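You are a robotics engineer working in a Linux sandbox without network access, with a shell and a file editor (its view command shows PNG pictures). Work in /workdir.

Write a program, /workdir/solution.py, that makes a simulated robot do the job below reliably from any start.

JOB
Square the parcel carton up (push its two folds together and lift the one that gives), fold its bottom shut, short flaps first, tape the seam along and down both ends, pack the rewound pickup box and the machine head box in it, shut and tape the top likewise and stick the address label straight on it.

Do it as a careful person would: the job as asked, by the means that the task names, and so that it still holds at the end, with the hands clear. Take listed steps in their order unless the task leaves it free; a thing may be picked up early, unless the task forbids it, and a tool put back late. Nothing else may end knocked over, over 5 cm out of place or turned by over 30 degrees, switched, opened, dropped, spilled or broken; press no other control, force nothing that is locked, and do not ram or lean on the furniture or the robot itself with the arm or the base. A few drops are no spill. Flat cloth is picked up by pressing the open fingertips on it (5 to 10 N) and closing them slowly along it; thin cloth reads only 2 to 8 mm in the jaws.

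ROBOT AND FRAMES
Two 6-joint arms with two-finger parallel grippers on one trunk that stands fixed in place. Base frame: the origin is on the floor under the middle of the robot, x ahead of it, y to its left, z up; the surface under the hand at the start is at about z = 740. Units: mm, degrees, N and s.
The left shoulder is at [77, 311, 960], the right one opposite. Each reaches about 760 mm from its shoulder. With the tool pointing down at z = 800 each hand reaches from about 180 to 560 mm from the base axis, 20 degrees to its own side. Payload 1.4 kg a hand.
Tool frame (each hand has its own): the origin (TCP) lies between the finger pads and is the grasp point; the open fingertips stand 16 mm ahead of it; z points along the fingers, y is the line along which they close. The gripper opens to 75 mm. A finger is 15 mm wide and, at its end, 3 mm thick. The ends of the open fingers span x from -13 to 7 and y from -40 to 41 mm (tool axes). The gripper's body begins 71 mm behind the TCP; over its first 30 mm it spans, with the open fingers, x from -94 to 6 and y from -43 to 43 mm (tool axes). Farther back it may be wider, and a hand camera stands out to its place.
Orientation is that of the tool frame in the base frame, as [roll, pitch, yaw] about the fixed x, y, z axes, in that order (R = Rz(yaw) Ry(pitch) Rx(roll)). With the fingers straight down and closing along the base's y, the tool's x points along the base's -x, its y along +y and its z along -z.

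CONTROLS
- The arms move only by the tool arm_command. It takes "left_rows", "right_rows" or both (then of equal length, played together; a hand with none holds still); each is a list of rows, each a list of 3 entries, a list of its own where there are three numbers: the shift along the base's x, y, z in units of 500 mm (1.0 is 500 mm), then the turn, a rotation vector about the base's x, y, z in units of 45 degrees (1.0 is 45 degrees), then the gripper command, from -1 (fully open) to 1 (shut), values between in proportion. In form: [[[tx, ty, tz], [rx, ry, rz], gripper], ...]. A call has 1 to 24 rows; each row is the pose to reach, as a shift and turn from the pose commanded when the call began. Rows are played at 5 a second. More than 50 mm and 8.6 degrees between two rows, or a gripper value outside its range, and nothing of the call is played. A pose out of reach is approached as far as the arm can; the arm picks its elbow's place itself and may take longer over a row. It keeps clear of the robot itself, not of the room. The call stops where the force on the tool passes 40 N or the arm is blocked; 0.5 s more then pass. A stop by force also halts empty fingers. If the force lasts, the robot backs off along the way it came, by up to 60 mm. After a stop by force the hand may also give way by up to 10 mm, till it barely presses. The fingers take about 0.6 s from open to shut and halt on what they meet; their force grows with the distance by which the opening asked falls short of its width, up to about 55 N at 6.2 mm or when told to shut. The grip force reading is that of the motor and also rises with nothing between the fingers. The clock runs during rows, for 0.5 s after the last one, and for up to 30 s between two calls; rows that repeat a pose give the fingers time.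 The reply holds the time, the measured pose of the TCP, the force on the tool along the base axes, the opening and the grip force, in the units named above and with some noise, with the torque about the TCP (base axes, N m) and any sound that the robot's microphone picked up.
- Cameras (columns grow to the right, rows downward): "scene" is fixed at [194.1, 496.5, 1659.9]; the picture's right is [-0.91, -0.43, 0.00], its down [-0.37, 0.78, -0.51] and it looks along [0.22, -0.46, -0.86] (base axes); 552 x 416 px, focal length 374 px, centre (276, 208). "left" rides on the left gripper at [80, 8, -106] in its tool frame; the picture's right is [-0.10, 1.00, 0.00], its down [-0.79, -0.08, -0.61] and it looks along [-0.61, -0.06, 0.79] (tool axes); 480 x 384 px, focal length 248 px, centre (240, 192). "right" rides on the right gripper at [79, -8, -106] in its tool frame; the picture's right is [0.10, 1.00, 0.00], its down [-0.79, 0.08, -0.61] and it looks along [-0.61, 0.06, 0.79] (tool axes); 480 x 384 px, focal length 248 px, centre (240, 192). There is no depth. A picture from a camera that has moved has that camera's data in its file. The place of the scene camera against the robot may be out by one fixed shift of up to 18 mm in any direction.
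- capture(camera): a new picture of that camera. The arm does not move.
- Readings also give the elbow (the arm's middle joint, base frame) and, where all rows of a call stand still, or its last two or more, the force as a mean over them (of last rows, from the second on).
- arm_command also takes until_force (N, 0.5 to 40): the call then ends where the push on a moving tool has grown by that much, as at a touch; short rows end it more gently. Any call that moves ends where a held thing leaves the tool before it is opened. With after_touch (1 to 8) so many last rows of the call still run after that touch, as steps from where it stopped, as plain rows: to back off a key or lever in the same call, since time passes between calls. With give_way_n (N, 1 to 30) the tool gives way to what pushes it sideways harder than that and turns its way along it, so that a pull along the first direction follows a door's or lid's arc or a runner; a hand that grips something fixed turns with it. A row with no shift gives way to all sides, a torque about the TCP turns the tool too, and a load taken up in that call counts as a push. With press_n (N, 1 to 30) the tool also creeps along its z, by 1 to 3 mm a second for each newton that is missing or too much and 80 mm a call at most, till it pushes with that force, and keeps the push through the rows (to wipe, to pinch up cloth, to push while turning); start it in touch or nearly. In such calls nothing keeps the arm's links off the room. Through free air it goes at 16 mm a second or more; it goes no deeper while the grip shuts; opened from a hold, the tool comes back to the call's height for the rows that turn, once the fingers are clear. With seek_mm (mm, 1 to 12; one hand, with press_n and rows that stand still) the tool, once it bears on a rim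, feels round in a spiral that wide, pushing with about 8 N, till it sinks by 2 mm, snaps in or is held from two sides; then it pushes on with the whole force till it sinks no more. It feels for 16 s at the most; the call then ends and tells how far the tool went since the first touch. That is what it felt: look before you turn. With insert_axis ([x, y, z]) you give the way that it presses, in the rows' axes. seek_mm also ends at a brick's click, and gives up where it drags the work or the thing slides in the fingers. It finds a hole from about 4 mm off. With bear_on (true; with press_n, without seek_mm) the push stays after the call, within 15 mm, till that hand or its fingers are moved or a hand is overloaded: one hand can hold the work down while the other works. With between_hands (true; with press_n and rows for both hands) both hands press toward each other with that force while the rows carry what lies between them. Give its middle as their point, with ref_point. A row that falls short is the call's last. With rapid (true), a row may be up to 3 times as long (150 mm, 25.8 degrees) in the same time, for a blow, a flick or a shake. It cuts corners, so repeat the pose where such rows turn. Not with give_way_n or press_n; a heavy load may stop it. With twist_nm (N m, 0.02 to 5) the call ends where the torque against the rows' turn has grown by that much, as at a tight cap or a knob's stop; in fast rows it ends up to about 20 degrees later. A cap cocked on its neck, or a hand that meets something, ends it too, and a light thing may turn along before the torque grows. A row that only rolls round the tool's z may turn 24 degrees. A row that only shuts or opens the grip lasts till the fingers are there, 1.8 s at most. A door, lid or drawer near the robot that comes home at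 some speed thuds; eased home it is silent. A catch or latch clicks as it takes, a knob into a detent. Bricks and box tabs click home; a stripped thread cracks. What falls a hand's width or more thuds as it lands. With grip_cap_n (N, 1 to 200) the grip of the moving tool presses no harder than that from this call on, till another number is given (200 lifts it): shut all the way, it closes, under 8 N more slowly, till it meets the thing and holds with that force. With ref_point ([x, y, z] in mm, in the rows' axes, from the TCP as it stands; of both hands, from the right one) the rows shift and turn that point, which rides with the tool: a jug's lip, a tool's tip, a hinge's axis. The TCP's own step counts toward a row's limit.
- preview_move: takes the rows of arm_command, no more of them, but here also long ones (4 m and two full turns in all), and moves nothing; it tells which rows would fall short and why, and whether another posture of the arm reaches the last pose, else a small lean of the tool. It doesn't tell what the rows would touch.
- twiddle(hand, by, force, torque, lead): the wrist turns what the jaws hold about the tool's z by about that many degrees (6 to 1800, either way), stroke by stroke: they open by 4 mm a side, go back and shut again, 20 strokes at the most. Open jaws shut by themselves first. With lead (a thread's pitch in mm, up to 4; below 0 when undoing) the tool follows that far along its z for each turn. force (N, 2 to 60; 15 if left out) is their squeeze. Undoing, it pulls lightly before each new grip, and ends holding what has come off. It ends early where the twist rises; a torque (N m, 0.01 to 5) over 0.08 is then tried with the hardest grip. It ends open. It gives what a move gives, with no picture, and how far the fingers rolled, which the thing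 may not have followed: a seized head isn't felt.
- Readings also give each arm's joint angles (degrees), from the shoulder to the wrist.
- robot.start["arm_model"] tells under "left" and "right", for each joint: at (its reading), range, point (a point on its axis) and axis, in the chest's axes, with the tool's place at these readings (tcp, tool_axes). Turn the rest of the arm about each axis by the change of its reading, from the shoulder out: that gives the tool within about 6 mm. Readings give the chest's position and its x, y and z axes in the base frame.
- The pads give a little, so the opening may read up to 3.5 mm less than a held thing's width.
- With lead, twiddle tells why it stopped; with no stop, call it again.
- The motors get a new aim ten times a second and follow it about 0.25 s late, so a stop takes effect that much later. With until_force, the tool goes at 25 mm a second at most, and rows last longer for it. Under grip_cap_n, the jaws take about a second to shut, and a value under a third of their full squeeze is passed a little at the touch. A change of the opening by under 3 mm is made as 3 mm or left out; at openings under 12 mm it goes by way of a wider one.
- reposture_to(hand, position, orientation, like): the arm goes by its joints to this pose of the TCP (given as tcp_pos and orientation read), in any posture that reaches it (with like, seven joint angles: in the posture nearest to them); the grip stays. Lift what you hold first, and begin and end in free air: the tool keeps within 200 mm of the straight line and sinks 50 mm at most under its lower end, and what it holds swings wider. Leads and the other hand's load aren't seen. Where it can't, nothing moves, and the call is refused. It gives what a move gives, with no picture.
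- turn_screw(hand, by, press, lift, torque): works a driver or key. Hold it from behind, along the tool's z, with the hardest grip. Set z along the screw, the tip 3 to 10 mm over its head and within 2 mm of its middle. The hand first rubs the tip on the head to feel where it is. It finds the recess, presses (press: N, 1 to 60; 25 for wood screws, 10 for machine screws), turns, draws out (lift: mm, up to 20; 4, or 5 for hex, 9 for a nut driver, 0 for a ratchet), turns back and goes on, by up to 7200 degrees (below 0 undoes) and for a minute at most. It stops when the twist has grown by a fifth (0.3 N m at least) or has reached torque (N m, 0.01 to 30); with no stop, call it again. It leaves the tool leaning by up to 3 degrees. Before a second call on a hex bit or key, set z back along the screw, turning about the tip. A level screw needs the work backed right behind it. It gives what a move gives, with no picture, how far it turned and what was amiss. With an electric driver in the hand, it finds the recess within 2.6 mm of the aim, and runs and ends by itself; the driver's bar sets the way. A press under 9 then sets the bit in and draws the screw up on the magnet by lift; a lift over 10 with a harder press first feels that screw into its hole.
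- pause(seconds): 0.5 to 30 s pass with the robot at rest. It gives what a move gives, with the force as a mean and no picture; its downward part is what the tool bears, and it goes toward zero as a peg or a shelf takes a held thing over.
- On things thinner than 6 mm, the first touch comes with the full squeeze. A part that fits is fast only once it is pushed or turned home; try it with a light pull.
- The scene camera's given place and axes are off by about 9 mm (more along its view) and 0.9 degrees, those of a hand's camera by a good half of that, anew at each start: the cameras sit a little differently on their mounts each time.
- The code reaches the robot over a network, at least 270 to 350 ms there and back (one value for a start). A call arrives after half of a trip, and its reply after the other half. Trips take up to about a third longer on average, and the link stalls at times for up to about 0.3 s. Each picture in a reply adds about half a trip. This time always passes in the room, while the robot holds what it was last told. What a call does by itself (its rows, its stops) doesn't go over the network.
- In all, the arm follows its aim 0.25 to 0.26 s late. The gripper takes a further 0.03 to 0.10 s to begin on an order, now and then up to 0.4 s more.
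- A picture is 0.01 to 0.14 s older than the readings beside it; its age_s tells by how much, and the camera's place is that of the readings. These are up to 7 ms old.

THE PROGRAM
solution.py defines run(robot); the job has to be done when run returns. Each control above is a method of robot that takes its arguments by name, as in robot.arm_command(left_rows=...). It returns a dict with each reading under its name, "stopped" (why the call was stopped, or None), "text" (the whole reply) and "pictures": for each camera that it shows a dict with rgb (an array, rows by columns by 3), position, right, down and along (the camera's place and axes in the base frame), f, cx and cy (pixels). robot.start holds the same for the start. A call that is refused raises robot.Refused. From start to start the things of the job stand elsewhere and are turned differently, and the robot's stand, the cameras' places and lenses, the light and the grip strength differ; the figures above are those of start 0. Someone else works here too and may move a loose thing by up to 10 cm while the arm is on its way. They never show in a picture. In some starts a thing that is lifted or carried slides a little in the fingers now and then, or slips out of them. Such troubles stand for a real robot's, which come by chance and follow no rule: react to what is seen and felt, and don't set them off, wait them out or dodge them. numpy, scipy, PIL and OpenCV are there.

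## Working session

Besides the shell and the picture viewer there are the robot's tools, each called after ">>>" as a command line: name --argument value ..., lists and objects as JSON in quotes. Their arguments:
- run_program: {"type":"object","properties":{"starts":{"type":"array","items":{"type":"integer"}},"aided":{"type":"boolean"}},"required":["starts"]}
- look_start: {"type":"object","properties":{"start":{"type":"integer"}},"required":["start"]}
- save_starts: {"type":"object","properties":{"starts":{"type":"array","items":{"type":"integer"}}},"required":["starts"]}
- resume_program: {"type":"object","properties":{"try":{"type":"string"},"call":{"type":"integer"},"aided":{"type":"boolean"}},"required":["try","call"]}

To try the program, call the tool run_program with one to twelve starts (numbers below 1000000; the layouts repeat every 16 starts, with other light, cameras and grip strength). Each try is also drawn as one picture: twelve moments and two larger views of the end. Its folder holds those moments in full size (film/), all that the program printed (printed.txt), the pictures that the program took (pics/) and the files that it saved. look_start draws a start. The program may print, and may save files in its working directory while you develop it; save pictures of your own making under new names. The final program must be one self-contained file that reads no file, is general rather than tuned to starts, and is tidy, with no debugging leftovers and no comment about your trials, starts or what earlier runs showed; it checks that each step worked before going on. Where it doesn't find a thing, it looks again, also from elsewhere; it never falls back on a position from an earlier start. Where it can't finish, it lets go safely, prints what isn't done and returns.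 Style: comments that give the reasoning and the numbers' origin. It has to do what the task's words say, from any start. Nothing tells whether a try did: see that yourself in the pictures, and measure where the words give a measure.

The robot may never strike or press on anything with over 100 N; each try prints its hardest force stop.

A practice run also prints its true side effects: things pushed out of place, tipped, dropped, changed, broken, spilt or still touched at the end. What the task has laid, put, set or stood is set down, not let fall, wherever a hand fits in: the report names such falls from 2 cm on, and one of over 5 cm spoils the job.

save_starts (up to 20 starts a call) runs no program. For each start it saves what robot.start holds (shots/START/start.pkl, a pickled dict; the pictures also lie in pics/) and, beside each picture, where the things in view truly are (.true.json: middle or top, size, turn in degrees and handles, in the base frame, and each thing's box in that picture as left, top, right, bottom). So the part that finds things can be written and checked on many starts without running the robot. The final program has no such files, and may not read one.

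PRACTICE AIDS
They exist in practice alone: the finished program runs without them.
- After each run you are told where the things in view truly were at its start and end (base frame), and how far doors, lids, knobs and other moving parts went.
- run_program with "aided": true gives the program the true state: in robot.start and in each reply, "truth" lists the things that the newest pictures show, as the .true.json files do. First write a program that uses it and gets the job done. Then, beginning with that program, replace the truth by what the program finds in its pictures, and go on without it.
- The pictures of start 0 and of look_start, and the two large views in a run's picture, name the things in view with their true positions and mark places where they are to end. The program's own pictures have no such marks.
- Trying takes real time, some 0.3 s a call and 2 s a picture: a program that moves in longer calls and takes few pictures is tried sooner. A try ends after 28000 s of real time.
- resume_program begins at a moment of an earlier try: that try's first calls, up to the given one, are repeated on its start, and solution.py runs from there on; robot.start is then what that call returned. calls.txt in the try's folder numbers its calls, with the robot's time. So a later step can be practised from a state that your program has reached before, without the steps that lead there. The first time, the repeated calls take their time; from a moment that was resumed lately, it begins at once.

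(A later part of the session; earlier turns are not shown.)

```bash
cd /workdir; sed -n 430,860p job.py
```

```text
            if before - width() < step / 2 and width() < 395:
                break
        self.note(f'closing {width():.0f} {tips()["right"][2] - height:.1f}')
        self.stretch = .1
        for newtons in (4, 8, 13, 17, 20) if flat else (3,):
            if newtons < 10:
                level()
            for h, tip in tips().items():
                fold[h] += inward[h] * ((tip - fold[h]) @ inward[h] + 2 * (newtons < 15))
            both((first, newtons, 0), (first, newtons, 0))
            self.note(f'closing {newtons} {width():.0f} {tips()["right"][2] - height:.1f}')
            # The arms give by about a millimetre for each newton.
            if flat and (width() < 338 - newtons or tips()['right'][2] > height + 6.5):
                raise Trouble(SLIPPED)
        if flat:
            before = width()
            for angles in (3, 6, 10), (14, 18), (22, 26):
                both(*[(angle, newtons, -1) for angle in angles])
                self.note(f'closing lift {before - width():.0f}')
                if before - width() > 7:
                    break
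            else:
                raise Trouble(STIFF)
        both(*[(angle, newtons, 0) for angle, newtons in [(34, 9), (44, 5), (58, 4), (72, 3), (84, 3)] if angle > first])
        self.note('opened')

        # The creases spring back by 47 degrees, so the walls are bent on to their stop at 135. The left hand
        # has to make way for that; the right one bears down, so that the table holds the carton.
        both((92, 3, 4), (102, 2.5, 10))
        self.note('upright')
        self.move('left', Way(push=FREE))
        away = self.want['left'].p + unit((BASE['left'] - self.want['left'].p) * V(1, 1, 0)) * 70 - right * 40 + Z * 130
        self.move('left', backed(self.want['left'], 25), Way(away), step=25)
        self.move('right', *[fold_way(self.flat, 'right', option['right'], fold['right'], *stage)
                             for stage in [(110, 1.5, 10), (120, 1, 9), (128, 1, 8), (137, 1, 10), (137, 1, 10)]], step=7)
        self.note('overbent')
        last = [fold_way(self.flat, 'right', option['right'], fold['right'], angle) for angle in (125, 105, 85)]
        self.move('right', *[raised(way, up) for way, up in zip(last, (5, 12, 25))], raised(last[-1], 60), step=12)
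        self.flat, self.angle = Pose(self.flat.p - right * 10, self.flat.R), 87
        self.things['carton'] = grown(tube(self.flat, self.angle), 15)

    # ------------------------------------------------------------ turning the carton

    def stand_up(self):
        """Lifts the lying carton by its upper flap and stands it on the work spot, that flap's end up."""
        shape, forward = self.carton[2:], heading(self.seam - 90)
        # With its flaps open below, it hangs less steeply than it is held, and lands beyond the aim.
        goal = self.spot - forward * (HALF[1] + CARD / 2 + self.carton.foot - ON_BOTTOM)

        def standing_up(along, skew, sign, raised_by, bent, tilts=(0, 25, 50, 70, 90)):
            edge, az = self.carton.at(0, HALF[1] + CARD / 2, -self.carton.foot), azimuth(self.carton.R[:, 0])
            ways = []
            for tilt in tilts:
                k = np.clip((tilt - 8) / 56, 0, 1)
                lift = np.interp(tilt, (0, 20, 64, 74), (0, 15, 15, 0))
                carton = tipped(edge + (goal - edge) * k + Z * lift, az + (self.seam - az) * k, tilt, *shape)
                ways.append(carton.pinch('far', np.interp(tilt, (0, 70), (-raised_by, bent)), along, skew, sign))
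            return ways

        def stand(*option):
            ways = standing_up(*option)
            level = Way(self.carton.pinch('far', -5, *option[:3]).p, ways[0].R, 75, FREE)
            return [backed(level, 55), level, *ways, ways[-1]._replace(p=ways[-1].p + forward * 15 + Z * 25)]

        def cost(along, skew, sign, raised_by, bent):
            return abs(along) / 8 + abs(skew) / 15 + raised_by / 5 + bent / 3

        options = grid((-25, 0, 25), range(-45, 46, 15), (1, -1), (20, 32, 44), (0, 8, 16))
        touched = [[self.carton.flap_box('far', 0)]] * 2 + [[]] * 6
        for _ in range(2):
            easy = [stand(*option) for option in options if option[3] < 40]
            if self.rate('right', easy, self.room('carton'), touched).max() > 9 or self.carton.c[0] > 430:
                break
            self.push(self.carton.at(0, -HALF[1] + 12, HALF[2] + FLAP), -self.carton.R[:, 2] * 45)
            self.carton = self.carton._replace(c=self.carton.c - self.carton.R[:, 2] * 45)
            self.find_carton()
            touched = [[self.carton.flap_box('far', 0)]] * 2 + [[]] * 6
        option = self.plan('right', stand, options, self.room('carton'), touched, cost)
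        self.go('right', stand(*option)[0])
        self.confirm('carton')
        before, level, first = stand(*option)[:3]
        self.move('right', before, level, first._replace(opening=75), step=12)
        self.pinch('right')
        self.note('pinched')
        self.load['right'] = 2.0, V(0, 0, 0)
        self.move('right', *standing_up(*option, tilts=range(5, 71, 5)), step=15)
        self.note('hanging')
        self.load['right'] = 0.0, V(0, 0, 0)
        self.move('right', *standing_up(*option, tilts=(74, 78, 82)), step=8)
        # Where the hanging edge has landed isn't known: go on forward and down till the hand sinks no more.
        lowest = standing_up(*option)[-1].p[2]
        for _ in range(14):
            height, way = self.pose('right')[0][2], self.want['right']
            p = way.p + forward * 13
            p[2] = max(p[2] - 12, height - 15)
            self.move('right', Way(p), step=6)
            self.note('landing')
            if height - self.pose('right')[0][2] < 3 and height < lowest + 28:
                break
        self.move('right', Way(self.pose('right')[0] - forward * 10))
        # Folding the short flaps will turn it back by some degrees.
        goal = self.on_spot()._replace(R=Rz(self.seam + 3)).pinch('far', option[4], *option[:3])
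        self.drag(goal._replace(p=goal.p - forward * 15))
        self.flaps, self.pinched = dict.fromkeys(SIDES, 0), {'far'}

    def pinch(self, hand):
        """Shuts the jaws on a flap; the pads give, so its 3.5 mm read as about 2."""
        self.grip(hand, 0)
        if not .9 < self.opening(hand) < 9:
            raise Trouble(f'the {hand} hand has missed the flap')

    def on_spot(self):
        return self.carton._replace(c=self.spot + Z * self.carton.foot, R=Rz(self.seam))

    def drag(self, goal):
        """Slides the carton by the pinched flap, lifted a little so that it can't tip, and lets go."""
        here = self.want['right']
        goal = Way(V(*goal.p[:2], here.p[2]), goal.R, 0, FREE)
        lift = wrench(Z * 1.5 + unit(goal.p - here.p) * .7)
        self.move('right', *[raised(way, 6)._replace(push=lift) for way in (here, goal)], goal, goal, step=10, turn=3)
        self.note('dragged')
        self.grip('right', 50)
        self.move('right', raised(self.want['right'], 25), backed(raised(self.want['right'], 25), 25), step=20)
        self.carton = self.on_spot()
        self.things['carton'] = [self.carton.block()]

    def bring_to_spot(self, degrees=9):
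        """Puts the open carton right if it stands too far off for the arms."""
        def dragging(side, skew, sign):
            ways = [carton.pinch(side, self.flaps[side], 0, skew, sign) for carton in (self.carton, self.on_spot())]
            return [raised(ways[0], 45, 60), *ways, raised(ways[1], 45, 60)]

        for _ in range(2):
            off = self.carton.c - self.on_spot().c
            if np.linalg.norm(off) < 28 and abs(azimuth(self.carton.R[:, 0]) - azimuth(BASE['left'] - self.carton.c) - 1) < degrees:
                return
            option = self.plan('right', dragging, grid(('near', 'far'), range(-45, 46, 15), (1, -1)), self.room('carton'),
                               cost=lambda side, skew, sign: abs(skew) / 15)
            self.go('right', dragging(*option)[0])
            self.confirm('carton')
            self.move('right', dragging(*option)[1]._replace(opening=60), step=15)
            self.pinch('right')
            self.drag(dragging(*option)[2])
            self.pinched.add(option[0])
            self.find_carton()

    def swing(self, az):
        """Turns the carton to the right on the table: pushed at its left end, it pivots on the right one."""
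        carton = self.carton
        turn, pivot = az - azimuth(carton.R[:, 0]), carton.top(-105, 0)
        contact = carton.top(92, HALF[1] + CARD / 2 + 3, -22) - pivot

        def swinging(skew, tilt, roll):
            return [at_tip(pivot + Rz(angle) @ contact, tool(az - 80 + skew, tilt, roll))
                    for angle in np.linspace(7, turn, 5)]

        option = self.plan('right', swinging, grid((-30, 0, 30), (20, 30, 40), (-90, 0, 90)), self.room('carton'),
                           [[carton.block(CARD)]] + [[]] * 4, lambda skew, tilt, roll: abs(skew) / 10 + abs(tilt - 30) / 5)
        ways = swinging(*option)
        self.go('right', raised(ways[0], 40))
        self.move('right', *ways, step=9)
        self.move('right', backed(ways[-2], 10), raised(ways[-2], 50), step=20)
        self.carton = carton._replace(c=pivot + Rz(turn) @ (carton.c - pivot), R=Rz(az))
        self.things['carton'] = grown([self.carton.block(CARD)], 10)

    def roll_over(self):
        """Lays the carton on its far wall. It hangs from two pads on its end walls, near the upper
        near edge, and turns between them by its own weight. Only the pads grip on card, not the
        fingers' backs, so each hand is open and bears with the inner edge of its lower fingertip."""
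        carton = self.carton
        az, pivot = azimuth(carton.R[:, 0]), V(0, HALF[1] + CARD / 2 - 22, ON_BOTTOM - 1 - 36)
        last_az, start = 102, carton.at(*pivot)
        edge = self.spot - heading(last_az - 90) * 70
        arm = carton.R.T @ (start - carton.at(0, -HALF[1] - CARD / 2, -ON_FLAPS))

        def landing(angle):
            return edge + Rz(last_az) @ exp(X * angle) @ arm

        high = TABLE + np.linalg.norm(arm) + 18
        stations = [(start, az), (start + Z * 25, az), (V(*start[:2], high) + heading(az - 90) * 30, az),
                    (V(*landing(52)[:2], high), last_az), *[(landing(a), last_az) for a in (62, 72, 81, 90)]]

        def pad(hand, option, station, gap=0, newtons=0, lift=0):
            (swing, roll), (p, az) = option, station
            out = heading(az) * (1 if hand == 'left' else -1)
            R = exp(heading(az) * swing) @ tool(azimuth(-out), 48, roll)
            return at_tip(p + out * (HALF[0] + CARD / 2 + gap), R, Z * lift - out * newtons, 75,
                          V(0, 37.5 * np.sign(R[:, 1] @ out), 16))

        grips = {}
        for hand in HANDS:
            def rolling(*option):
                return [pad(hand, option, stations[0], 25), *[pad(hand, option, s) for s in stations[::2]],
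                        pad(hand, option, stations[-1], 25)]

            grips[hand] = self.plan(hand, rolling, grid(range(-50, 21, 10), (90, -90)), self.room('carton'),
                                    cost=lambda swing, roll: abs(swing + 15) / 10)
            self.go(hand, pad(hand, grips[hand], stations[0], 25))
        self.confirm('carton')

        def both(*stages, step=10):
            self.move_both(*[[pad(h, grips[h], *stage) for stage in stages] for h in HANDS], step=step, turn=3)

        both((stations[0], 0, 0), (stations[0], 0, 7), step=7)
        self.note('squeezed')
        both(*[(s, 0, 7, 1.3) for s in stations[1:3]], step=7)
        self.note('lifted')
        both((stations[3], 0, 7, 1.3))
        self.note('carried')
        both(*[(s, 0, 7, .5) for s in stations[4:]], ((stations[-1][0] - Z * 5, last_az), 0, 7), step=8)
        self.note('laid')
        both((stations[-1], 0, 0), (stations[-1], 25, 0), ((stations[-1][0] + Z * 40, last_az), 35, 0), step=15)
        self.carton = tipped(edge + heading(last_az - 90) * (ON_FLAPS + ON_BOTTOM), last_az, 0, ON_BOTTOM,
                             -carton.skew)
        self.things['carton'] = [self.carton.block()]

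    # ------------------------------------------------------------ folding shut

    def card(self, *skip):
        """The standing carton's walls and flaps."""
        return self.carton.walls() + [self.carton.flap_box(side, angle)
                                      for side, angle in self.flaps.items() if side not in skip]

    def bending(self, side, angle, along, skew, sign, moment):
        """Turns a long flap in a pinch, with the crease's moment (N m), and holds the carton down by its hinge."""
        way, (hinge, F) = self.carton.pinch(side, angle, along, skew, sign), self.carton.flap(side, 0)
        force = -Z * 3 if angle > 0 else -Z * 7 + F[:, 1] * moment / .16
        return way._replace(push=wrench(force, hinge + self.carton.R[:, 0] * along * .8 - way.p)
                            + np.r_[0, 0, 0, F[:, 0] * moment])

    def flare(self, side):
        """A long flap that leans in by 2.5 degrees stops the short ones dead, so one that has been
        pinched is bent outward. It springs back to about a third."""
        def flaring(*option):
            ways = [self.carton.pinch(side, angle, *option) for angle in (0, -26, -10)]
            return [backed(ways[0], 50, 50), *ways, backed(ways[-1], 50, 45)]

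        hand = 'left' if side == 'far' else 'right'
        options = grid((75,), range(-75, -29, 15), (1, -1)) if side == 'far' else grid((0, -50), range(-45, 46, 15), (1, -1))
        self.things['carton'] = self.card()
        option = self.plan(hand, flaring, options, self.room('carton') + self.arm(OTHER[hand]), self.card(side))
        self.go(hand, flaring(*option)[0])
        self.confirm('carton')
        self.move(hand, *[way._replace(opening=50) for way in flaring(*option)[:2]], step=15)
        self.pinch(hand)
        self.move(hand, *[self.bending(side, angle, *option, moment) for angle, moment in
                          [(0, 0), (-10, -.2), (-18, -.24), (-26, -.26)]], step=8, turn=4)
        self.note('flared')
        self.move(hand, self.bending(side, -10, *option, 0), turn=6)
        self.let_go(hand)
        self.flaps[side] = -8
        self.things['carton'] = self.card()

    def fold_far(self):
        """Pushes the far flap shut with the left fingertip while the right hand holds the carton. The tip
        slides on card, so it pushes along the flap's normal, and never gets far ahead of the flap."""
        carton, first = self.carton, self.flaps['far']
        hinge, inward = carton.flap('far', 0)[0], carton.R[:, 1]

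        def way(option, angle, newtons=0):
            az, tilt, roll, rise = option
            R = tool(azimuth(inward) + az, tilt * (1 - rise * np.clip(angle / 90, 0, 1)), roll)
            return at_tip(hinge + carton.flap('far', angle)[1] @ V(0, 3, 60) + carton.R[:, 0] * 60, R,
                          -carton.flap('far', max(angle - 10, 0))[1][:, 1] * newtons)

        angles = np.linspace(first - 24, 90, 5)

        def folding(*option):
            return [way(option, angle) for angle in angles]

        options = grid(range(-90, 91, 15), (30, 40, 50, 60), range(-150, 181, 30), (0, .3, .6))
        touched = [self.card('far') + [carton.flap_box('far', max(angle, first))] for angle in angles]
        option = self.plan('left', folding, options, self.room('carton') + self.arm('right'), touched,
                           lambda az, tilt, roll, rise: abs(az) / 30 + abs(tilt - 45) / 20)
        self.things['carton'] = self.card()
        self.go('left', way(option, first - 24))
        self.against('left', [way(option, first - 8), way(option, first + 4, 3), way(option, first + 14, 5)])
        newtons, angle = 5, first
        while newtons < 10:
            tip = self.pose('left')[0] + self.pose('left')[1] @ TIP - hinge - self.error('right')[0] * V(1, 1, 0)
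            before, angle = angle, np.degrees(np.arctan2(tip @ inward, tip[2])) + 3
            self.note(f'closing far {angle:.0f} {newtons}')
            if angle > 76:
                break
            newtons += angle < before + 7
            self.against('left', [way(option, min(angle + 20, 90), newtons)], step=6)
        else:
            raise Trouble('the far flap does not fold')
        self.against('left', [way(option, 90, 6)], step=6)
        self.flaps['far'] = 90
        self.note('folded far')

    def flap_way(self, side, option, angle, tilt, by_tip, force=0 * Z):
        """The right hand on a flap: with its tip on the face, or with the sloping back of its fingers on the edge."""
        extra, yaw, lean, off = option
        (hinge, F), inward = self.carton.flap(side, angle), -self.carton.R @ SIDES[side]
        R = exp(inward * lean) @ tool(azimuth(inward) + yaw, tilt + extra)
        point, radius = (V(0, 0, 16), by_tip) if by_tip else (V(-26, 0, -11), FLAP)
        return at_tip(hinge + F @ V(off, 2, radius), R, inward * force[0] + Z * force[2], tip=point)

    def fold_short(self, side):
        """A level push on a flap slides or shears the open carton, and a fingertip slips on a steep one.
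        So the back of the fingers bears down on the flap's edge, which also holds the carton to the table.
        From there the flap springs back to 45 degrees; the tip bends it on to 120, and it stays at 65."""
        # Angle of the flap, tilt of the hand, the tip's distance from the hinge; level and downward force.
        by_edge = [(0, -14, 0, 0, 0), (5, -14, 0, 2, 5.5), (15, -14, 0, 1.4, 5.3), (28, -18, 0, .7, 5),
                   (45, -27, 0, .3, 4), (62, -36, 0, 0, 3.5), (80, -38, 0, 0, 4)]
        by_tip = [(46, -2, 60, 0, 0), (58, -2, 60, .6, 1.5), (74, -2, 60, .5, 3.2), (90, -2, 60, 0, 3.7),
                  (106, -2, 60, -.3, 4.2), (122, -2, 60, -.6, 4.6)]

        def ways(option, stages):
            return [self.flap_way(side, option, *stage[:3], V(stage[3], 0, -stage[4])) for stage in stages]

        def folding(*option):
            return [raised(ways(option, by_edge[:1])[0], 25), *ways(option, by_edge[::2] + by_tip[::5])]

        options = grid((-6, 0, 6), (-24, -12, 0, 12), range(-30, 31, 6), range(-30, 31, 10))
        option = self.plan('right', folding, options, self.room('carton') + self.arm('left'),
                           [self.carton.flap_box(other, self.flaps[other]) for other in ('near', 'far')],
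                           lambda extra, yaw, lean, off: abs(extra) / 3 + abs(yaw) / 8 + abs(lean) / 10 + abs(off) / 15)
        self.things['carton'] = self.card()
        self.go('right', folding(*option)[0])
        self.confirm('carton')
        if self.flaps[side] < 40:
            self.move('right', folding(*option)[0], *ways(option, by_edge), step=7, turn=4)
            self.note('folding 80')
            self.move('right', raised(self.want['right'], 10), raised(self.want['right'], 45), step=15)
        self.move('right', raised(ways(option, by_tip)[0], 25), step=15)
        self.move('right', *ways(option, by_tip), step=7)
        self.note('folded ' + side)
        back = [way._replace(push=FREE) for way in ways(option, by_tip)[:-4:-1]]
        self.move('right', *back[1:], raised(back[-1], 70), step=15)
        self.flaps[side] = 65
        self.things['carton'] = self.card()

    def fold_near(self):
        """Like a short flap, with a crease half as long again. The far flap ends the first go at 60 degrees."""
        by_edge = [(0, -8, 0, 0, 0), (5, -8, 0, 4, 8), (15, -8, 0, 3.2, 8), (28, -10, 0, 2, 7.5), (44, -14, 0, 1.3, 6),
                   (60, -18, 0, .8, 5.5)]
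        by_tip = [(28, 14, 64, 0, 0), (40, 14, 64, 1.6, 1.6), (54, 16, 63, 2.2, 3.4), (70, 20, 61, 1.5, 4.6),
                  (90, 26, 58, .3, 6)]

        def ways(option, stages):
            return [self.flap_way('near', option, *stage[:3], V(stage[3], 0, -stage[4])) for stage in stages]

        def folding(*option):
            return [raised(ways(option, by_edge[:1])[0], 25), *ways(option, by_edge[1::2] + by_tip[::2])]

        options = grid((-8, 0, 8), (-15, 0, 15), range(-30, 31, 6), range(-70, 11, 10))
        option = self.plan('right', folding, options, self.room('carton') + self.arm('left'),
                           [self.carton.flap_box('far', self.flaps['far'])],
                           lambda extra, yaw, lean, off: abs(extra) / 3 + abs(yaw) / 8 + abs(lean) / 10 + abs(off + 30) / 15)
        self.things['carton'] = self.card()
        self.go('right', folding(*option)[0])
        self.against('right', ways(option, by_edge), step=7)
        self.note('folding 60')
        start = ways(option, by_tip)[0]
        self.against('right', [raised(self.want['right'], 8), raised(self.want['right'], 45), raised(start, 25), start], step=15)
        self.note('folding 28')
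        self.against('right', ways(option, by_tip[:3]), step=6)
        self.note('folding 54')
        self.against('right', ways(option, by_tip[3:]), step=6)
        self.flaps['near'] = 90
        self.note('folded near')

    def let_go(self, hand):
        self.move(hand, Way(push=FREE))
        self.grip(hand, 45)
        self.move(hand, backed(self.want[hand], 60), step=15)

    def shut(self):
        """Folds the long flaps over the short ones; ends with the left hand across the seam."""
        # The carton slides at 1 N, so the left hand holds it by the far flap's corner.
        def corner(skew, sign):
            ways = [self.carton.pinch('far', angle, 88, skew, sign) for angle in (self.flaps['far'], 45)]
            return [backed(ways[0], 55, 50), *ways]

        option = self.plan('left', corner, grid((-55, -65, -75), (1, -1)), self.room('carton'),
                           [self.carton.flap_box('near', 0)], lambda skew, sign: abs(skew + 65) / 5)
        self.go('left', corner(*option)[0])
        self.confirm('carton')
        carton, t = self.carton, self.carton.R[:, 0]
        self.move('left', *[way._replace(opening=50) for way in corner(*option)[:2]], step=15)
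        self.pinch('left')
        self.move('left', Way(push=wrench(-Z * 3)))
        self.note('corner')

        # A long flap jams on short ones that stand up. The finger's fin is long enough to hold
        # both down, till the far flap has come over them.
        def fin(yaw, lean, off, up, newtons=0):
            along = Rz(yaw) @ t
            R = exp(-along * lean) @ tool(azimuth(along), 42, 180)
            p = carton.at(0, off, HALF[2] - 2 + up) + along * 57 - R @ V(-7, 0, 16)
            return Way(p, R, 0, wrench(-Z * newtons, R @ V(-50, 0, -22)))

        def flattening(*option):
            return [fin(*option, up) for up in (75, 40, -4)]

        touched = [carton.flap_box('near', 0), carton.flap_box('far', 40)]
        fins = self.plan('right', flattening, grid(range(-24, 13, 6), range(0, 31, 5), range(-8, 25, 4)),
                         self.room('carton') + self.arm('left'), touched, lambda yaw, lean, off: abs(yaw) / 8 + lean / 8)
        self.go('right', fin(*fins, 75))
        self.move('right', fin(*fins, 40), fin(*fins, -4, 4), step=10)
        self.note('flattened')

        def turned(angle, moment):
            return self.bending('far', angle, 88, *option, moment)

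        self.move('left', *[turned(angle, .22) for angle in (10, 20, 32, 42)], step=8, turn=4)
        self.move('right', fin(*fins[:2], fins[2] + 5, 20), fin(*fins[:2], fins[2] + 10, 75), step=15)
        self.move('left', turned(45, .25), turn=4)
        self.flaps.update(left=86, right=86, far=45)
        self.note('latched')

        self.fold_near()
        press = self.want['right']
        self.move_both([turned(45, 0)._replace(push=FREE), turned(25, 0)._replace(push=FREE)],
                       [press._replace(push=wrench(-Z * 11, press.R @ TIP))], turn=5)
        self.flaps['far'] = 25
        self.let_go('left')
        self.fold_far()

        across = self.straddle(7)
        self.move_both([across._replace(p=across.p - carton.R[:, 1] * 12, opening=0), across, self.straddle(16)],
                       [self.want['right']], step=4, turn=5)
        self.move('right', Way(push=FREE))
        self.move('right', backed(raised(self.want['right'], 30), 40), step=20)
        self.things['carton'], self.seam_held = [carton.block(CARD)], False
        self.note('shut')

    # ------------------------------------------------------------ the tape gun
```

```bash
cd /workdir; sed -n 860,1280p job.py
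```

```text
    # ------------------------------------------------------------ the tape gun

    def gun_way(self, gun, force=0 * Z):
        hand = within(gun, self.hold)
        return Way(*hand, 0, wrench(force, gun.p - hand.p))

    def held_gun(self):
        return within(Pose(*self.pose('right')), inverse(self.hold))

    def take_gun(self, grip):
        self.go('right', backed(Way(*within(self.gun, grip), 60), 60))
        self.confirm('gun')
        self.move('right', backed(Way(*within(self.gun, grip), 60), -3), step=15)
        self.grip('right', 0)
        hold = within(inverse(self.gun), Pose(*self.pose('right')))
        self.hold = Pose(V(hold.p[0], grip.p[1], hold.p[2]), grip.R)
        self.load['right'] = GUN_WEIGHT, (GUN_MIDDLE - self.hold.p) @ self.hold.R
        self.carries['right'] = (GUN_BALLS[:, :3] - self.hold.p) @ self.hold.R, GUN_BALLS[:, 3]
        del self.things['gun']
        self.shift('right', Z * 35, step=10)
        self.note('gun taken')

    def put_gun(self, gun):
        way = self.gun_way(gun)
        self.go('right', raised(way, 35))
        self.move('right', raised(way, 8), raised(way, -2), step=7)
        self.load['right'], self.carries['right'] = (0.0, 0 * Z), None
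        self.move('right', way, way)
        self.grip('right', 60)
        self.move('right', backed(way, 65, 60), step=20)
        self.gun = gun
        self.things['gun'] = gun_boxes(gun)
        self.note('gun put')

    def turn_gun(self):
        """The wrist can hold the gun to the seam only with the camera toward its nose, and can't
        take it like that as it lies. So the gun is first turned to lie across the arm."""
        home = self.gun_home = self.gun
        self.carrying = next((grip for grip in CARRYING if ik('right', *within(home, grip))[1] > 16), CARRYING[-1])
        handle = within(home, self.carrying).p
        flat = self.best_pushes('gun')[2]
        spare = [Box(self.spot, Rz(self.seam), (227, 157, 400)),
                 Box(flat.p + flat.R @ V(243, 0, 0), flat.R, (80, 200, 400))]

        def laid(dx, dy, yaw):
            return Pose(handle + V(dx, dy, 0) - Rz(yaw) @ self.carrying.p, Rz(yaw))

        def turning(*option):
            return [Way(*within(laid(*option), grip), 60) for grip in (self.carrying, TAPING)]

        def cost(dx, dy, yaw):
            gun = laid(dx, dy, yaw)
            balls = gun.p + GUN_BALLS[:, :3] @ gun.R.T
            return (np.hypot(dx, dy) / 40 + max(35 - clearance(balls, GUN_BALLS[:, 3], self.room('gun'), 0), 0)
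                    + max(90 - clearance(balls, GUN_BALLS[:, 3], spare, 0), 0) / 3
                    + max(self.edge + 15 - balls[0, 0], 0))

        options = grid(range(-80, 61, 20), range(-220, 61, 20), range(0, 91, 10))
        self.gun_rest = laid(*self.plan('right', turning, options, self.room('gun'), cost=cost))
        self.take_gun(self.carrying)
        self.put_gun(self.gun_rest)

    def straddle(self, newtons, up=0):
        """The left hand, open, on both long flaps."""
        R = tool(azimuth(-self.carton.R[:, 0]), 42)
        return at_tip(self.carton.top(58, 0, up), R, -Z * newtons, 60)

    def tape(self):
        """Lays strips till one has gone on in one piece from end to end."""
        for _ in range(3):
            self.stretch = .1
            try:
                return self.lay_strip()
            except Trouble as trouble:
                self.note(f'closing trouble {trouble}')
                if self.carries['right'] is None:
                    raise
                # Drawn well away, the tape tears off.
                gun = self.held_gun()
                along = (gun.p - self.carton.c) @ self.carton.R[:, 0]
                away = self.carton.R[:, 0] * np.sign(along) * 30 * (abs(along) > 105)
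                self.move('right', Way(self.pose('right')[0] + away, push=FREE), step=15)
                if self.seam_held:
                    self.move('left', Way(push=FREE))
                    self.move('left', raised(self.want['left'], 30), step=15)
                    self.park('left', self.carton.c)
                self.shift('right', Z * (self.carton.top(0, 0, 90) - gun.p)[2], step=20)
                if self.seam_held:
                    self.go('right', self.gun_way(taping(self.carton, -170, 40, 80)))
                    self.find_carton('left')
                    self.go('left', self.straddle(0, 35))
                    self.move('left', self.straddle(0), self.straddle(16), step=10)
            finally:
                self.stretch = .06
        raise Trouble('the seam is not taped')

    def lay_strip(self):
        """Up the right end, along the seam and down the left end, while the left hand holds the carton.
        The tape sticks under 5 N, and tears if the roller skips some 30 mm."""
        carton, t = self.carton, self.carton.R[:, 0]
        side, end = cross(Z, t), HALF[0] + CARD / 2 + ROLLER
        aim = V(0, 0, 0)

        def at(along, up, tilt, force=0 * Z):
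            gun = taping(carton, along, up, tilt)
            return self.gun_way(Pose(gun.p + aim, gun.R), force)

        def place():
            return (self.held_gun().p - aim - carton.top(0, 0)) @ carton.R

        def roll(*ways, step=8):
            stopped = self.against('right', ways, step)
            self.note('roll', place(), self.roller_offset(), self.exerted('right', -self.hold.p @ self.hold.R) @ carton.R)
            wanted = within(Pose(*self.want['right'][:2]), inverse(self.hold)).p
            if stopped or np.linalg.norm(self.held_gun().p - wanted) > 32 or np.linalg.norm(aim) > 50:
                raise Trouble('the roller has left the seam')

        self.go('right', at(-end - 30, -55, 80))
        aim -= side * self.roller_offset()[1]
        self.sounds = []
        roll(at(-end - 15, -55, 80))
        roll(at(-end, -55, 80), at(-end, -55, 80, t * 6.5))
        wall = t * (place()[0] + end)
        aim += wall
        roll(at(-end, -38, 80, t * 6.5 + Z), at(-end, -18, 80, t * 6.5 + Z))
        if not self.heard('rip'):
            raise Trouble('the tape does not stick')
        # The roller may bear down only once it is over the corner.
        roll(at(-end, -8, 79, t * 5 + Z), at(-end, 3, 78, t * 3 + Z))
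        while place()[0] < -end + 11:
            roll(at(-end + 6, ROLLER + 2, 76, t * 2), at(-end + 12, ROLLER + 1, 75, t * 1.5))
            aim += (t + Z) * 3 * (place()[0] < -end + 11)
        roll(at(-end + 15, ROLLER, 74, t - Z * 2), at(-end + 15, ROLLER, 74, t - Z * 6))
        aim += Z * (place()[2] - ROLLER) - wall * .7
        roll(at(-75, ROLLER, 72, t - Z * 5.5), at(-40, ROLLER, 70, t - Z * 5.5))
        if not self.heard('rip'):
            raise Trouble('the tape does not stick')

        # The tape now holds the flaps, and the left hand makes way: it holds the carton down beside the seam.
        self.seam_held = True
        ahead = [at(along, up, tilt, force) for along, up, tilt, force in
                 [(-40, ROLLER, 70, -Z * 5), (20, ROLLER, 60, -Z * 5), (70, ROLLER, 48, -Z * 5), (100, ROLLER, 42, -Z * 4),
                  (end + 6, ROLLER, 41, t - Z * 4), (end, -55, 37, -t * 6), (end + 30, -58, 70, 0 * Z)]]
        guns = [box for way in ahead for box in gun_boxes(within(Pose(*way[:2]), inverse(self.hold)))]

        def pressing(along, off, az, tilt, roll):
            return [at_tip(carton.top(along, -off, up), tool(az, tilt, roll), -Z * 16 * (not up)) for up in (30, 0)]

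        options = grid((-10, 20, 50, 80), (60,), range(-135, -59, 15), (35, 45, 55, 65), range(-120, 61, 30))
        option = self.plan('left', pressing, options, self.room('carton') + guns + grown(self.arm('right', *ahead), 8),
                           [carton.block(CARD)], lambda along, off, az, tilt, roll: abs(along - 50) / 15 + tilt / 20, then=ahead)
        above, press = pressing(*option)
        self.move('left', Way(push=FREE))
        self.move('left', raised(self.want['left'], 30), step=15)
        self.go('left', above)
        self.move('left', press._replace(push=FREE), press, step=10)
        self.note('held down')

        roll(*[at(along, ROLLER, tilt, t - Z * 5.5) for along, tilt in [(0, 64), (40, 55), (75, 47)]])
        roll(at(90, ROLLER, 43, t - Z * 4))
        # The far corner is felt for: there the roller drops.
        top = place()[2]
        for along in np.arange(97, end + 30, 7):
            roll(at(along, ROLLER, 41, t - Z * 4))
            if place()[2] < top - 6:
                break
        aim += t * (place()[0] - end)
        roll(at(end + 2, -4, 39), at(end, -4, 38, -t * 2), at(end, -4, 37, -t * 6))
        aim += t * (place()[0] - end)
        roll(at(end, -25, 37, -t * 6 - Z), at(end, -42, 37, -t * 6 - Z))
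        torn = self.heard('snap')
        # Raising the handle brings the blade down on the tape.
        for tilt in 37, 46, 53, 60, 68:
            roll(at(end, -52, tilt, -t * 6))
            if self.heard('snap'):
                break
        roll(at(end, -52, tilt), at(end + 40, -52, tilt))
        if torn:
            raise Trouble('the tape has torn')
        self.move('left', Way(push=FREE))
        self.move('left', above, step=15)
        self.park('left', carton.c)
        self.move('right', at(end + 40, 60, tilt), at(0, 80, 75), step=25)
        self.note('taped')

    # ------------------------------------------------------------ packing

    def take_box(self, hand, name, grip):
        self.go(hand, self.taking(hand, self.goods[name], grip)[0])
        self.confirm(name)
        self.move(hand, *self.taking(hand, self.goods[name], grip)[:2], step=12)
        self.grip(hand, GOODS[name][1] - 8)
        self.hold = hold = box_grip(*grip[:4])  # a box that is taken aslant comes straight in the jaws
        corners = np.array(grid((-.5, .5), (-.5, .5), (-1, 0))) * GOODS[name]
        self.carries[hand] = (corners - hold.p) @ hold.R, np.zeros(8)
        self.load[hand] = BOX_WEIGHT, (corners.mean(0) - hold.p) @ hold.R
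        del self.things[name]
        self.move(hand, Way(self.taking(hand, self.goods[name], grip)[2].p), step=15)
        self.note('box taken')

    def put_box(self, hand, name, course, opening):
        ways = [Way(*within(box, self.hold), self.want[hand].opening, FREE) for box in course]
        way, box = ways[-1], course[-1]
        self.go(hand, ways[0])
        self.move(hand, *ways[:-1], raised(way, 20), step=18)
        self.move(hand, raised(way, -4), step=6)
        self.load[hand], self.carries[hand] = (0.0, 0 * Z), None
        self.move(hand, raised(way, -4), raised(way, -4))
        self.note('box down')
        self.grip(hand, opening)
        self.move(hand, raised(way, 30, opening), step=10)
        self.move(hand, *[w._replace(opening=opening) for w in ways[-2::-1]], step=20)
        self.goods[name] = box
        self.things[name] = [box_of(name, box)]
        self.note('box put')

    def taking(self, hand, box, grip):
        """Over the box, at it, and lifted. Upward the reach gets shorter, so the hand draws in a little."""
        way = Way(*within(box, box_grip(*grip)), 75)
        inward = unit((BASE[hand] - way.p) * V(1, 1, 0))
        return [backed(way, 36), way, way._replace(p=way.p + Z * 28 + inward * 4)]

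    def rate_taking(self, name, hand, grip, places=None):
        paths = [self.taking(hand, box, grip) for box in places or [self.goods[name]]]
        return np.minimum(self.rate(hand, paths, self.room(name, 'board'), self.things['board']), 20)

    def pack(self, name, off):
        """The two boxes go in side by side. The hand, 194 mm long with its camera, must keep between
        the short flaps; it may lean toward the middle, off the long wall."""
        carton, size = self.carton, GOODS[name]
        self.things['carton'] = self.card()
        boxes, turns = self.room('carton', *GOODS), grid((0, 180), range(-20, 9, 4))

        def course(lean, roll, along, turn, end, tip):
            grip = box_grip(lean, roll, along, turn)
            P, radii = hand_points('right', 60)
            x = (grip.p + P @ grip.R.T)[:, 0]
            middle = (max(size[0] / 2, (x + radii).max()) + min(-size[0] / 2, (x - radii).min())) / 2
            return [Pose(carton.at(-middle * cos(end), off * k, size[2] + CARD + 5 - HALF[2] + up),
                         carton.R @ exp(X * tip * k) @ Rz(end))
                    for up, k in [(184, .3), (125, .45), (62, 1), (0, 1)]]

        def packing(*option):
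            return [Way(*within(box, box_grip(*option[:4])), 60) for box in course(*option)]

        def ease(hand, grip):
            return max((self.rate_taking(name, hand, (*grip, aslant))[0] - abs(aslant) / 3, aslant)
                       for aslant in (0, -10, 10))

        room = {(hand, grip): self.rate(hand, [packing(*grip, *turn) for turn in turns], boxes, self.card()).max()
                for hand, grip in grid(HANDS, PACKING_GRIPS)}
        packers = [packer for packer in room if room[packer] > min(max(room.values()), 6) - 3]
        if max(ease(*packer)[0] for packer in packers) < 9:
            self.bring_near(name, packers)
        hand, grip = max(packers, key=lambda packer: min(ease(*packer)[0], 15) + room[packer] - packer[1][0] / 10)
        option = self.plan(hand, packing, [(*grip, *turn) for turn in turns], boxes, self.card())
        score, aslant = ease(hand, grip)
        self.planned(hand, ease, (aslant,), score)
        self.park(OTHER[hand], carton.c, self.goods[name].p,
                  ways=packing(*option)[:1] + self.taking(hand, self.goods[name], grip))
        self.take_box(hand, name, (*grip, aslant))
        self.put_box(hand, name, course(*option), size[1] + 10)

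    def bring_near(self, name, packers):
        """Sets a box down, on the table or the board, where one of these hands and grips can take it."""
        size, board = GOODS[name], self.things['board'][0]
        places = np.random.default_rng(0).uniform((self.edge + 25, -220, 0), (680, 400, 360), (5000, 3))
        axes = Rotation.from_euler('z', places[:, 2:], degrees=True).as_matrix()

        def corners(scale):
            outline = np.array(grid((-.5, 0, .5), (-.5, .5), (0,))) * size * (*scale, 0)
            return (places * V(1, 1, 0) + Z * (TABLE + 6))[:, None] + outline @ np.swapaxes(axes, 1, 2)

        on_board = box_distance(corners((.6, .9)), board).max(1) < 0
        outside = corners((1.15, 1.8)) + Z * 14 * on_board[:, None, None]
        free = (clearance(outside, 0, self.room(name), 0) > 5) & (corners((.6, 1))[..., 0].min(1) > self.edge)
        places = [Pose(V(x, y, TABLE + size[2] + board.size[2] * up), R)
                  for (x, y, _), R, up in zip(places[free], axes[free], on_board[free])]
        then = np.max([self.rate_taking(name, *packer, places) for packer in packers], 0)
        good = np.flatnonzero(then > then.max() - 8)
        places, then = [places[i] for i in good], then[good]

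        def first(hand, grip):
            lean, _, along, _, aslant = grip
            return self.rate_taking(name, hand, grip)[0], abs(lean) / 12 + abs(along) / 10 + abs(aslant) / 3

        def best_place(hand, grip):
            score, cost = first(hand, grip)
            there = np.minimum(then, self.rate_taking(name, hand, grip[:4], places))
            merit = (min(score, there.max()) + there - cost
                     - [np.linalg.norm(box.p - self.goods[name].p) / 150 for box in places])
            return merit.max(), min(score, there[merit.argmax()]), merit.argmax(), hand, grip

        options = grid(HANDS, grid((-15, 0, 15, 28, 40, 50), (0,), (0, -25), (0, 180), (0, -12, 12)))
        options.sort(key=lambda option: -np.subtract(*first(*option)))
        _, score, place, hand, grip = max(best_place(*option) for option in options[:8])
        place = places[place]
        self.planned(hand, best_place, (*place.p, azimuth(place.R[:, 0]), *grip), score)
        self.park(OTHER[hand], self.goods[name].p, place.p, ways=self.taking(hand, place, grip))
        self.take_box(hand, name, grip)
        self.put_box(hand, name, [Pose(place.p + Z * 28, place.R), place], 75)

    # ------------------------------------------------------------ the label

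    def stick_label(self):
        """Peels the label off by the end that overhangs the feeder's lip, and lays it on a long flap."""
        def grip(skew, tilt, roll, back=0):
            """In the label's frame, x toward the feeder. The lip lies 20 mm from the free end."""
            tip = V(-43 - 6.5 * abs(sin(skew)), -np.clip(skew / 60, -1, 1) * 20, 0) - heading(skew) * back
            return Pose(*at_tip(tip, tool(skew, tilt, roll))[:2])

        def target(along, flap, turn):
            return Pose(self.carton.top(along, flap * 28), self.carton.R @ Rz(turn))

        def labelling(*option):
            take = Way(*within(self.label, grip(*option[:3])), 30)
            lay = Way(*within(target(*option[3:]), grip(*option[:3])), 30)
            return [Way(*within(self.label, grip(*option[:3], 45)), 30), take, raised(take, 70),
                    raised(lay, 70), raised(lay, 18)]

        def best_hand():
            scores = {hand: self.rate(hand, [labelling(*o) for o in options], self.room('carton'),
                                      self.things['carton']).max() for hand in HANDS}
            return max((min(scores[hand], 10), hand == 'left', hand) for hand in HANDS)

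        # Coming from the side, the finger's straight edge has to face the feeder.
        options = [o for o in grid(range(-105, 106, 15), (45, 58, 70), (90, -90), (-40, 0, 40), (1, -1), (0, 180))
                   if o[0] * o[2] <= 0]
        for _ in range(3):
            if best_hand()[0] > 6:
                break
            self.swing(azimuth(self.carton.R[:, 0]) - 25)
            self.find_carton()
        carton, hand = self.carton, best_hand()[2]
        boxes, near = self.room('carton'), self.things['carton']
        option = self.plan(hand, labelling, options, boxes, near,
                           lambda skew, tilt, roll, along, *_: abs(skew) / 30 + (70 - tilt) / 6 + abs(along) / 15)
        self.park(OTHER[hand], carton.c, self.label.p, ways=labelling(*option)[2:4])
        self.go(hand, labelling(*option)[0])
        self.confirm('label')
        self.move(hand, *labelling(*option)[:2], step=10)
        self.note('at label')
        self.grip(hand, 0)
        away = -self.label.R[:, 0]
        self.shift(hand, away * 30 + Z * 45, step=6)
        self.shift(hand, away * 30 + Z * 50, step=15)
        self.note('peeled')
        hold = grip(*option[:3])
        corners = np.array(grid((-57, 57), (-38, 38), (0,))) - np.outer([0, 0, 1, 1], Z * 65)
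        self.carries[hand] = (corners - hold.p) @ hold.R, np.zeros(4)
        goal = target(*option[3:])
        lay, back = Way(*within(goal, hold), 0, FREE), -goal.R[:, 0]
        self.go(hand, raised(lay, 85)._replace(p=lay.p + Z * 85 - back * 15))
        self.note('over')
        self.move(hand, Way(lay.p + Z * 55 - back * 15), Way(lay.p + Z * 25 - back * 4), Way(lay.p + Z * 8), step=6)
        self.note('laid')
        self.carries[hand] = None
        self.grip(hand, 14)
        self.shift(hand, -lay.R[:, 2] * V(1, 1, 0) * 30, step=6)
        self.shift(hand, Z * 60, step=20)
        self.note('released')

        def dabbing(az, tilt, roll):
            return [at_tip(goal.p + goal.R @ V(x, y, up), tool(az, tilt, roll), -Z * 6 * (not up))
                    for x, y in [(40, 0), (0, 0), (-42, 0), (-42, 24), (-42, -24)] for up in (12, 0, 12)]

        option = self.plan(hand, dabbing, grid(range(-180, 180, 30), (15, 30, 45), (-90, 0, 90)),
                           boxes + self.arm(OTHER[hand]), near,
                           lambda az, tilt, roll: tilt / 10)
        self.go(hand, raised(dabbing(*option)[0], 20))
        self.move(hand, *dabbing(*option), step=12)
        self.shift(hand, Z * 50)
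        self.note('labelled')

    # ------------------------------------------------------------ the whole job

    def choose_spot(self):
        """Both arms work best on a carton near the robot, its seam about toward the left shoulder.
        It must stand on the table, clear of the board, with room for the gun at its left end."""
        def seam(x, y):
            return azimuth(BASE['left'] - V(x, y, 0)) + 1

        def cost(x, y):
            outline = V(x, y, TABLE + 10) + np.array(grid((-114, 0, 114), (-79, 0, 79), (0,))) @ Rz(seam(x, y)).T
            nose = V(x, y, TABLE + 40) + heading(seam(x, y)) * 150
            tight = (max(32 - clearance(outline, 0, self.things['board'], 0), 0)
                     + max(55 - clearance(np.vstack([nose, outline]), 0, self.things['feeder'], 0), 0))
            return np.hypot(x - 157, y) + 10 * tight

        x, y = min(grid(max(self.edge + 92, 360) + V(0, 15, 30), range(-300, -119, 10)), key=lambda o: cost(*o))
        self.spot, self.seam = V(x, y, TABLE), seam(x, y)

    def steps(self):
        def return_gun():
            self.take_gun(self.carrying)
            self.put_gun(self.gun_home)

        def put_gun():
            self.put_gun(self.gun_rest)

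        def flare():
            for side in sorted(self.pinched):
                self.flare(side)
                self.pinched.remove(side)
            self.find_carton()

        def short(n):
            return [(f'flare{n}', flare), (f'left{n}', lambda: self.fold_short('left')), (f'findl{n}', self.find_carton),
                    (f'right{n}', lambda: self.fold_short('right')), (f'findr{n}', self.find_carton),
                    (f'placer{n}', lambda: self.bring_to_spot(4.5))]

        pickup, heads = GOODS
        return [('survey', self.survey), ('spot', self.choose_spot), ('turn gun', self.turn_gun),
                ('square', self.square_up), ('stand1', self.stand_up),
                ('find2', self.find_carton), ('place1', self.bring_to_spot), *short(1), ('shut1', self.shut), ('take1', lambda: self.take_gun(TAPING)), ('tape1', self.tape), ('gun1', put_gun),
                ('find3', self.find_carton), ('swing', lambda: self.swing(98)), ('find3b', self.find_carton),
                ('roll', self.roll_over), ('find4', self.find_carton),
                ('stand2', self.stand_up), ('find5', self.find_carton), ('place2', self.bring_to_spot),
                ('pack1', lambda: self.pack(heads, -30)), ('pack2', lambda: self.pack(pickup, 23)),
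                ('find6', self.find_carton), *short(2), ('shut2', self.shut), ('take2', lambda: self.take_gun(TAPING)), ('tape2', self.tape), ('gun2', put_gun),
                ('gun3', return_gun), ('find7', self.find_carton), ('label', self.stick_label)]
```

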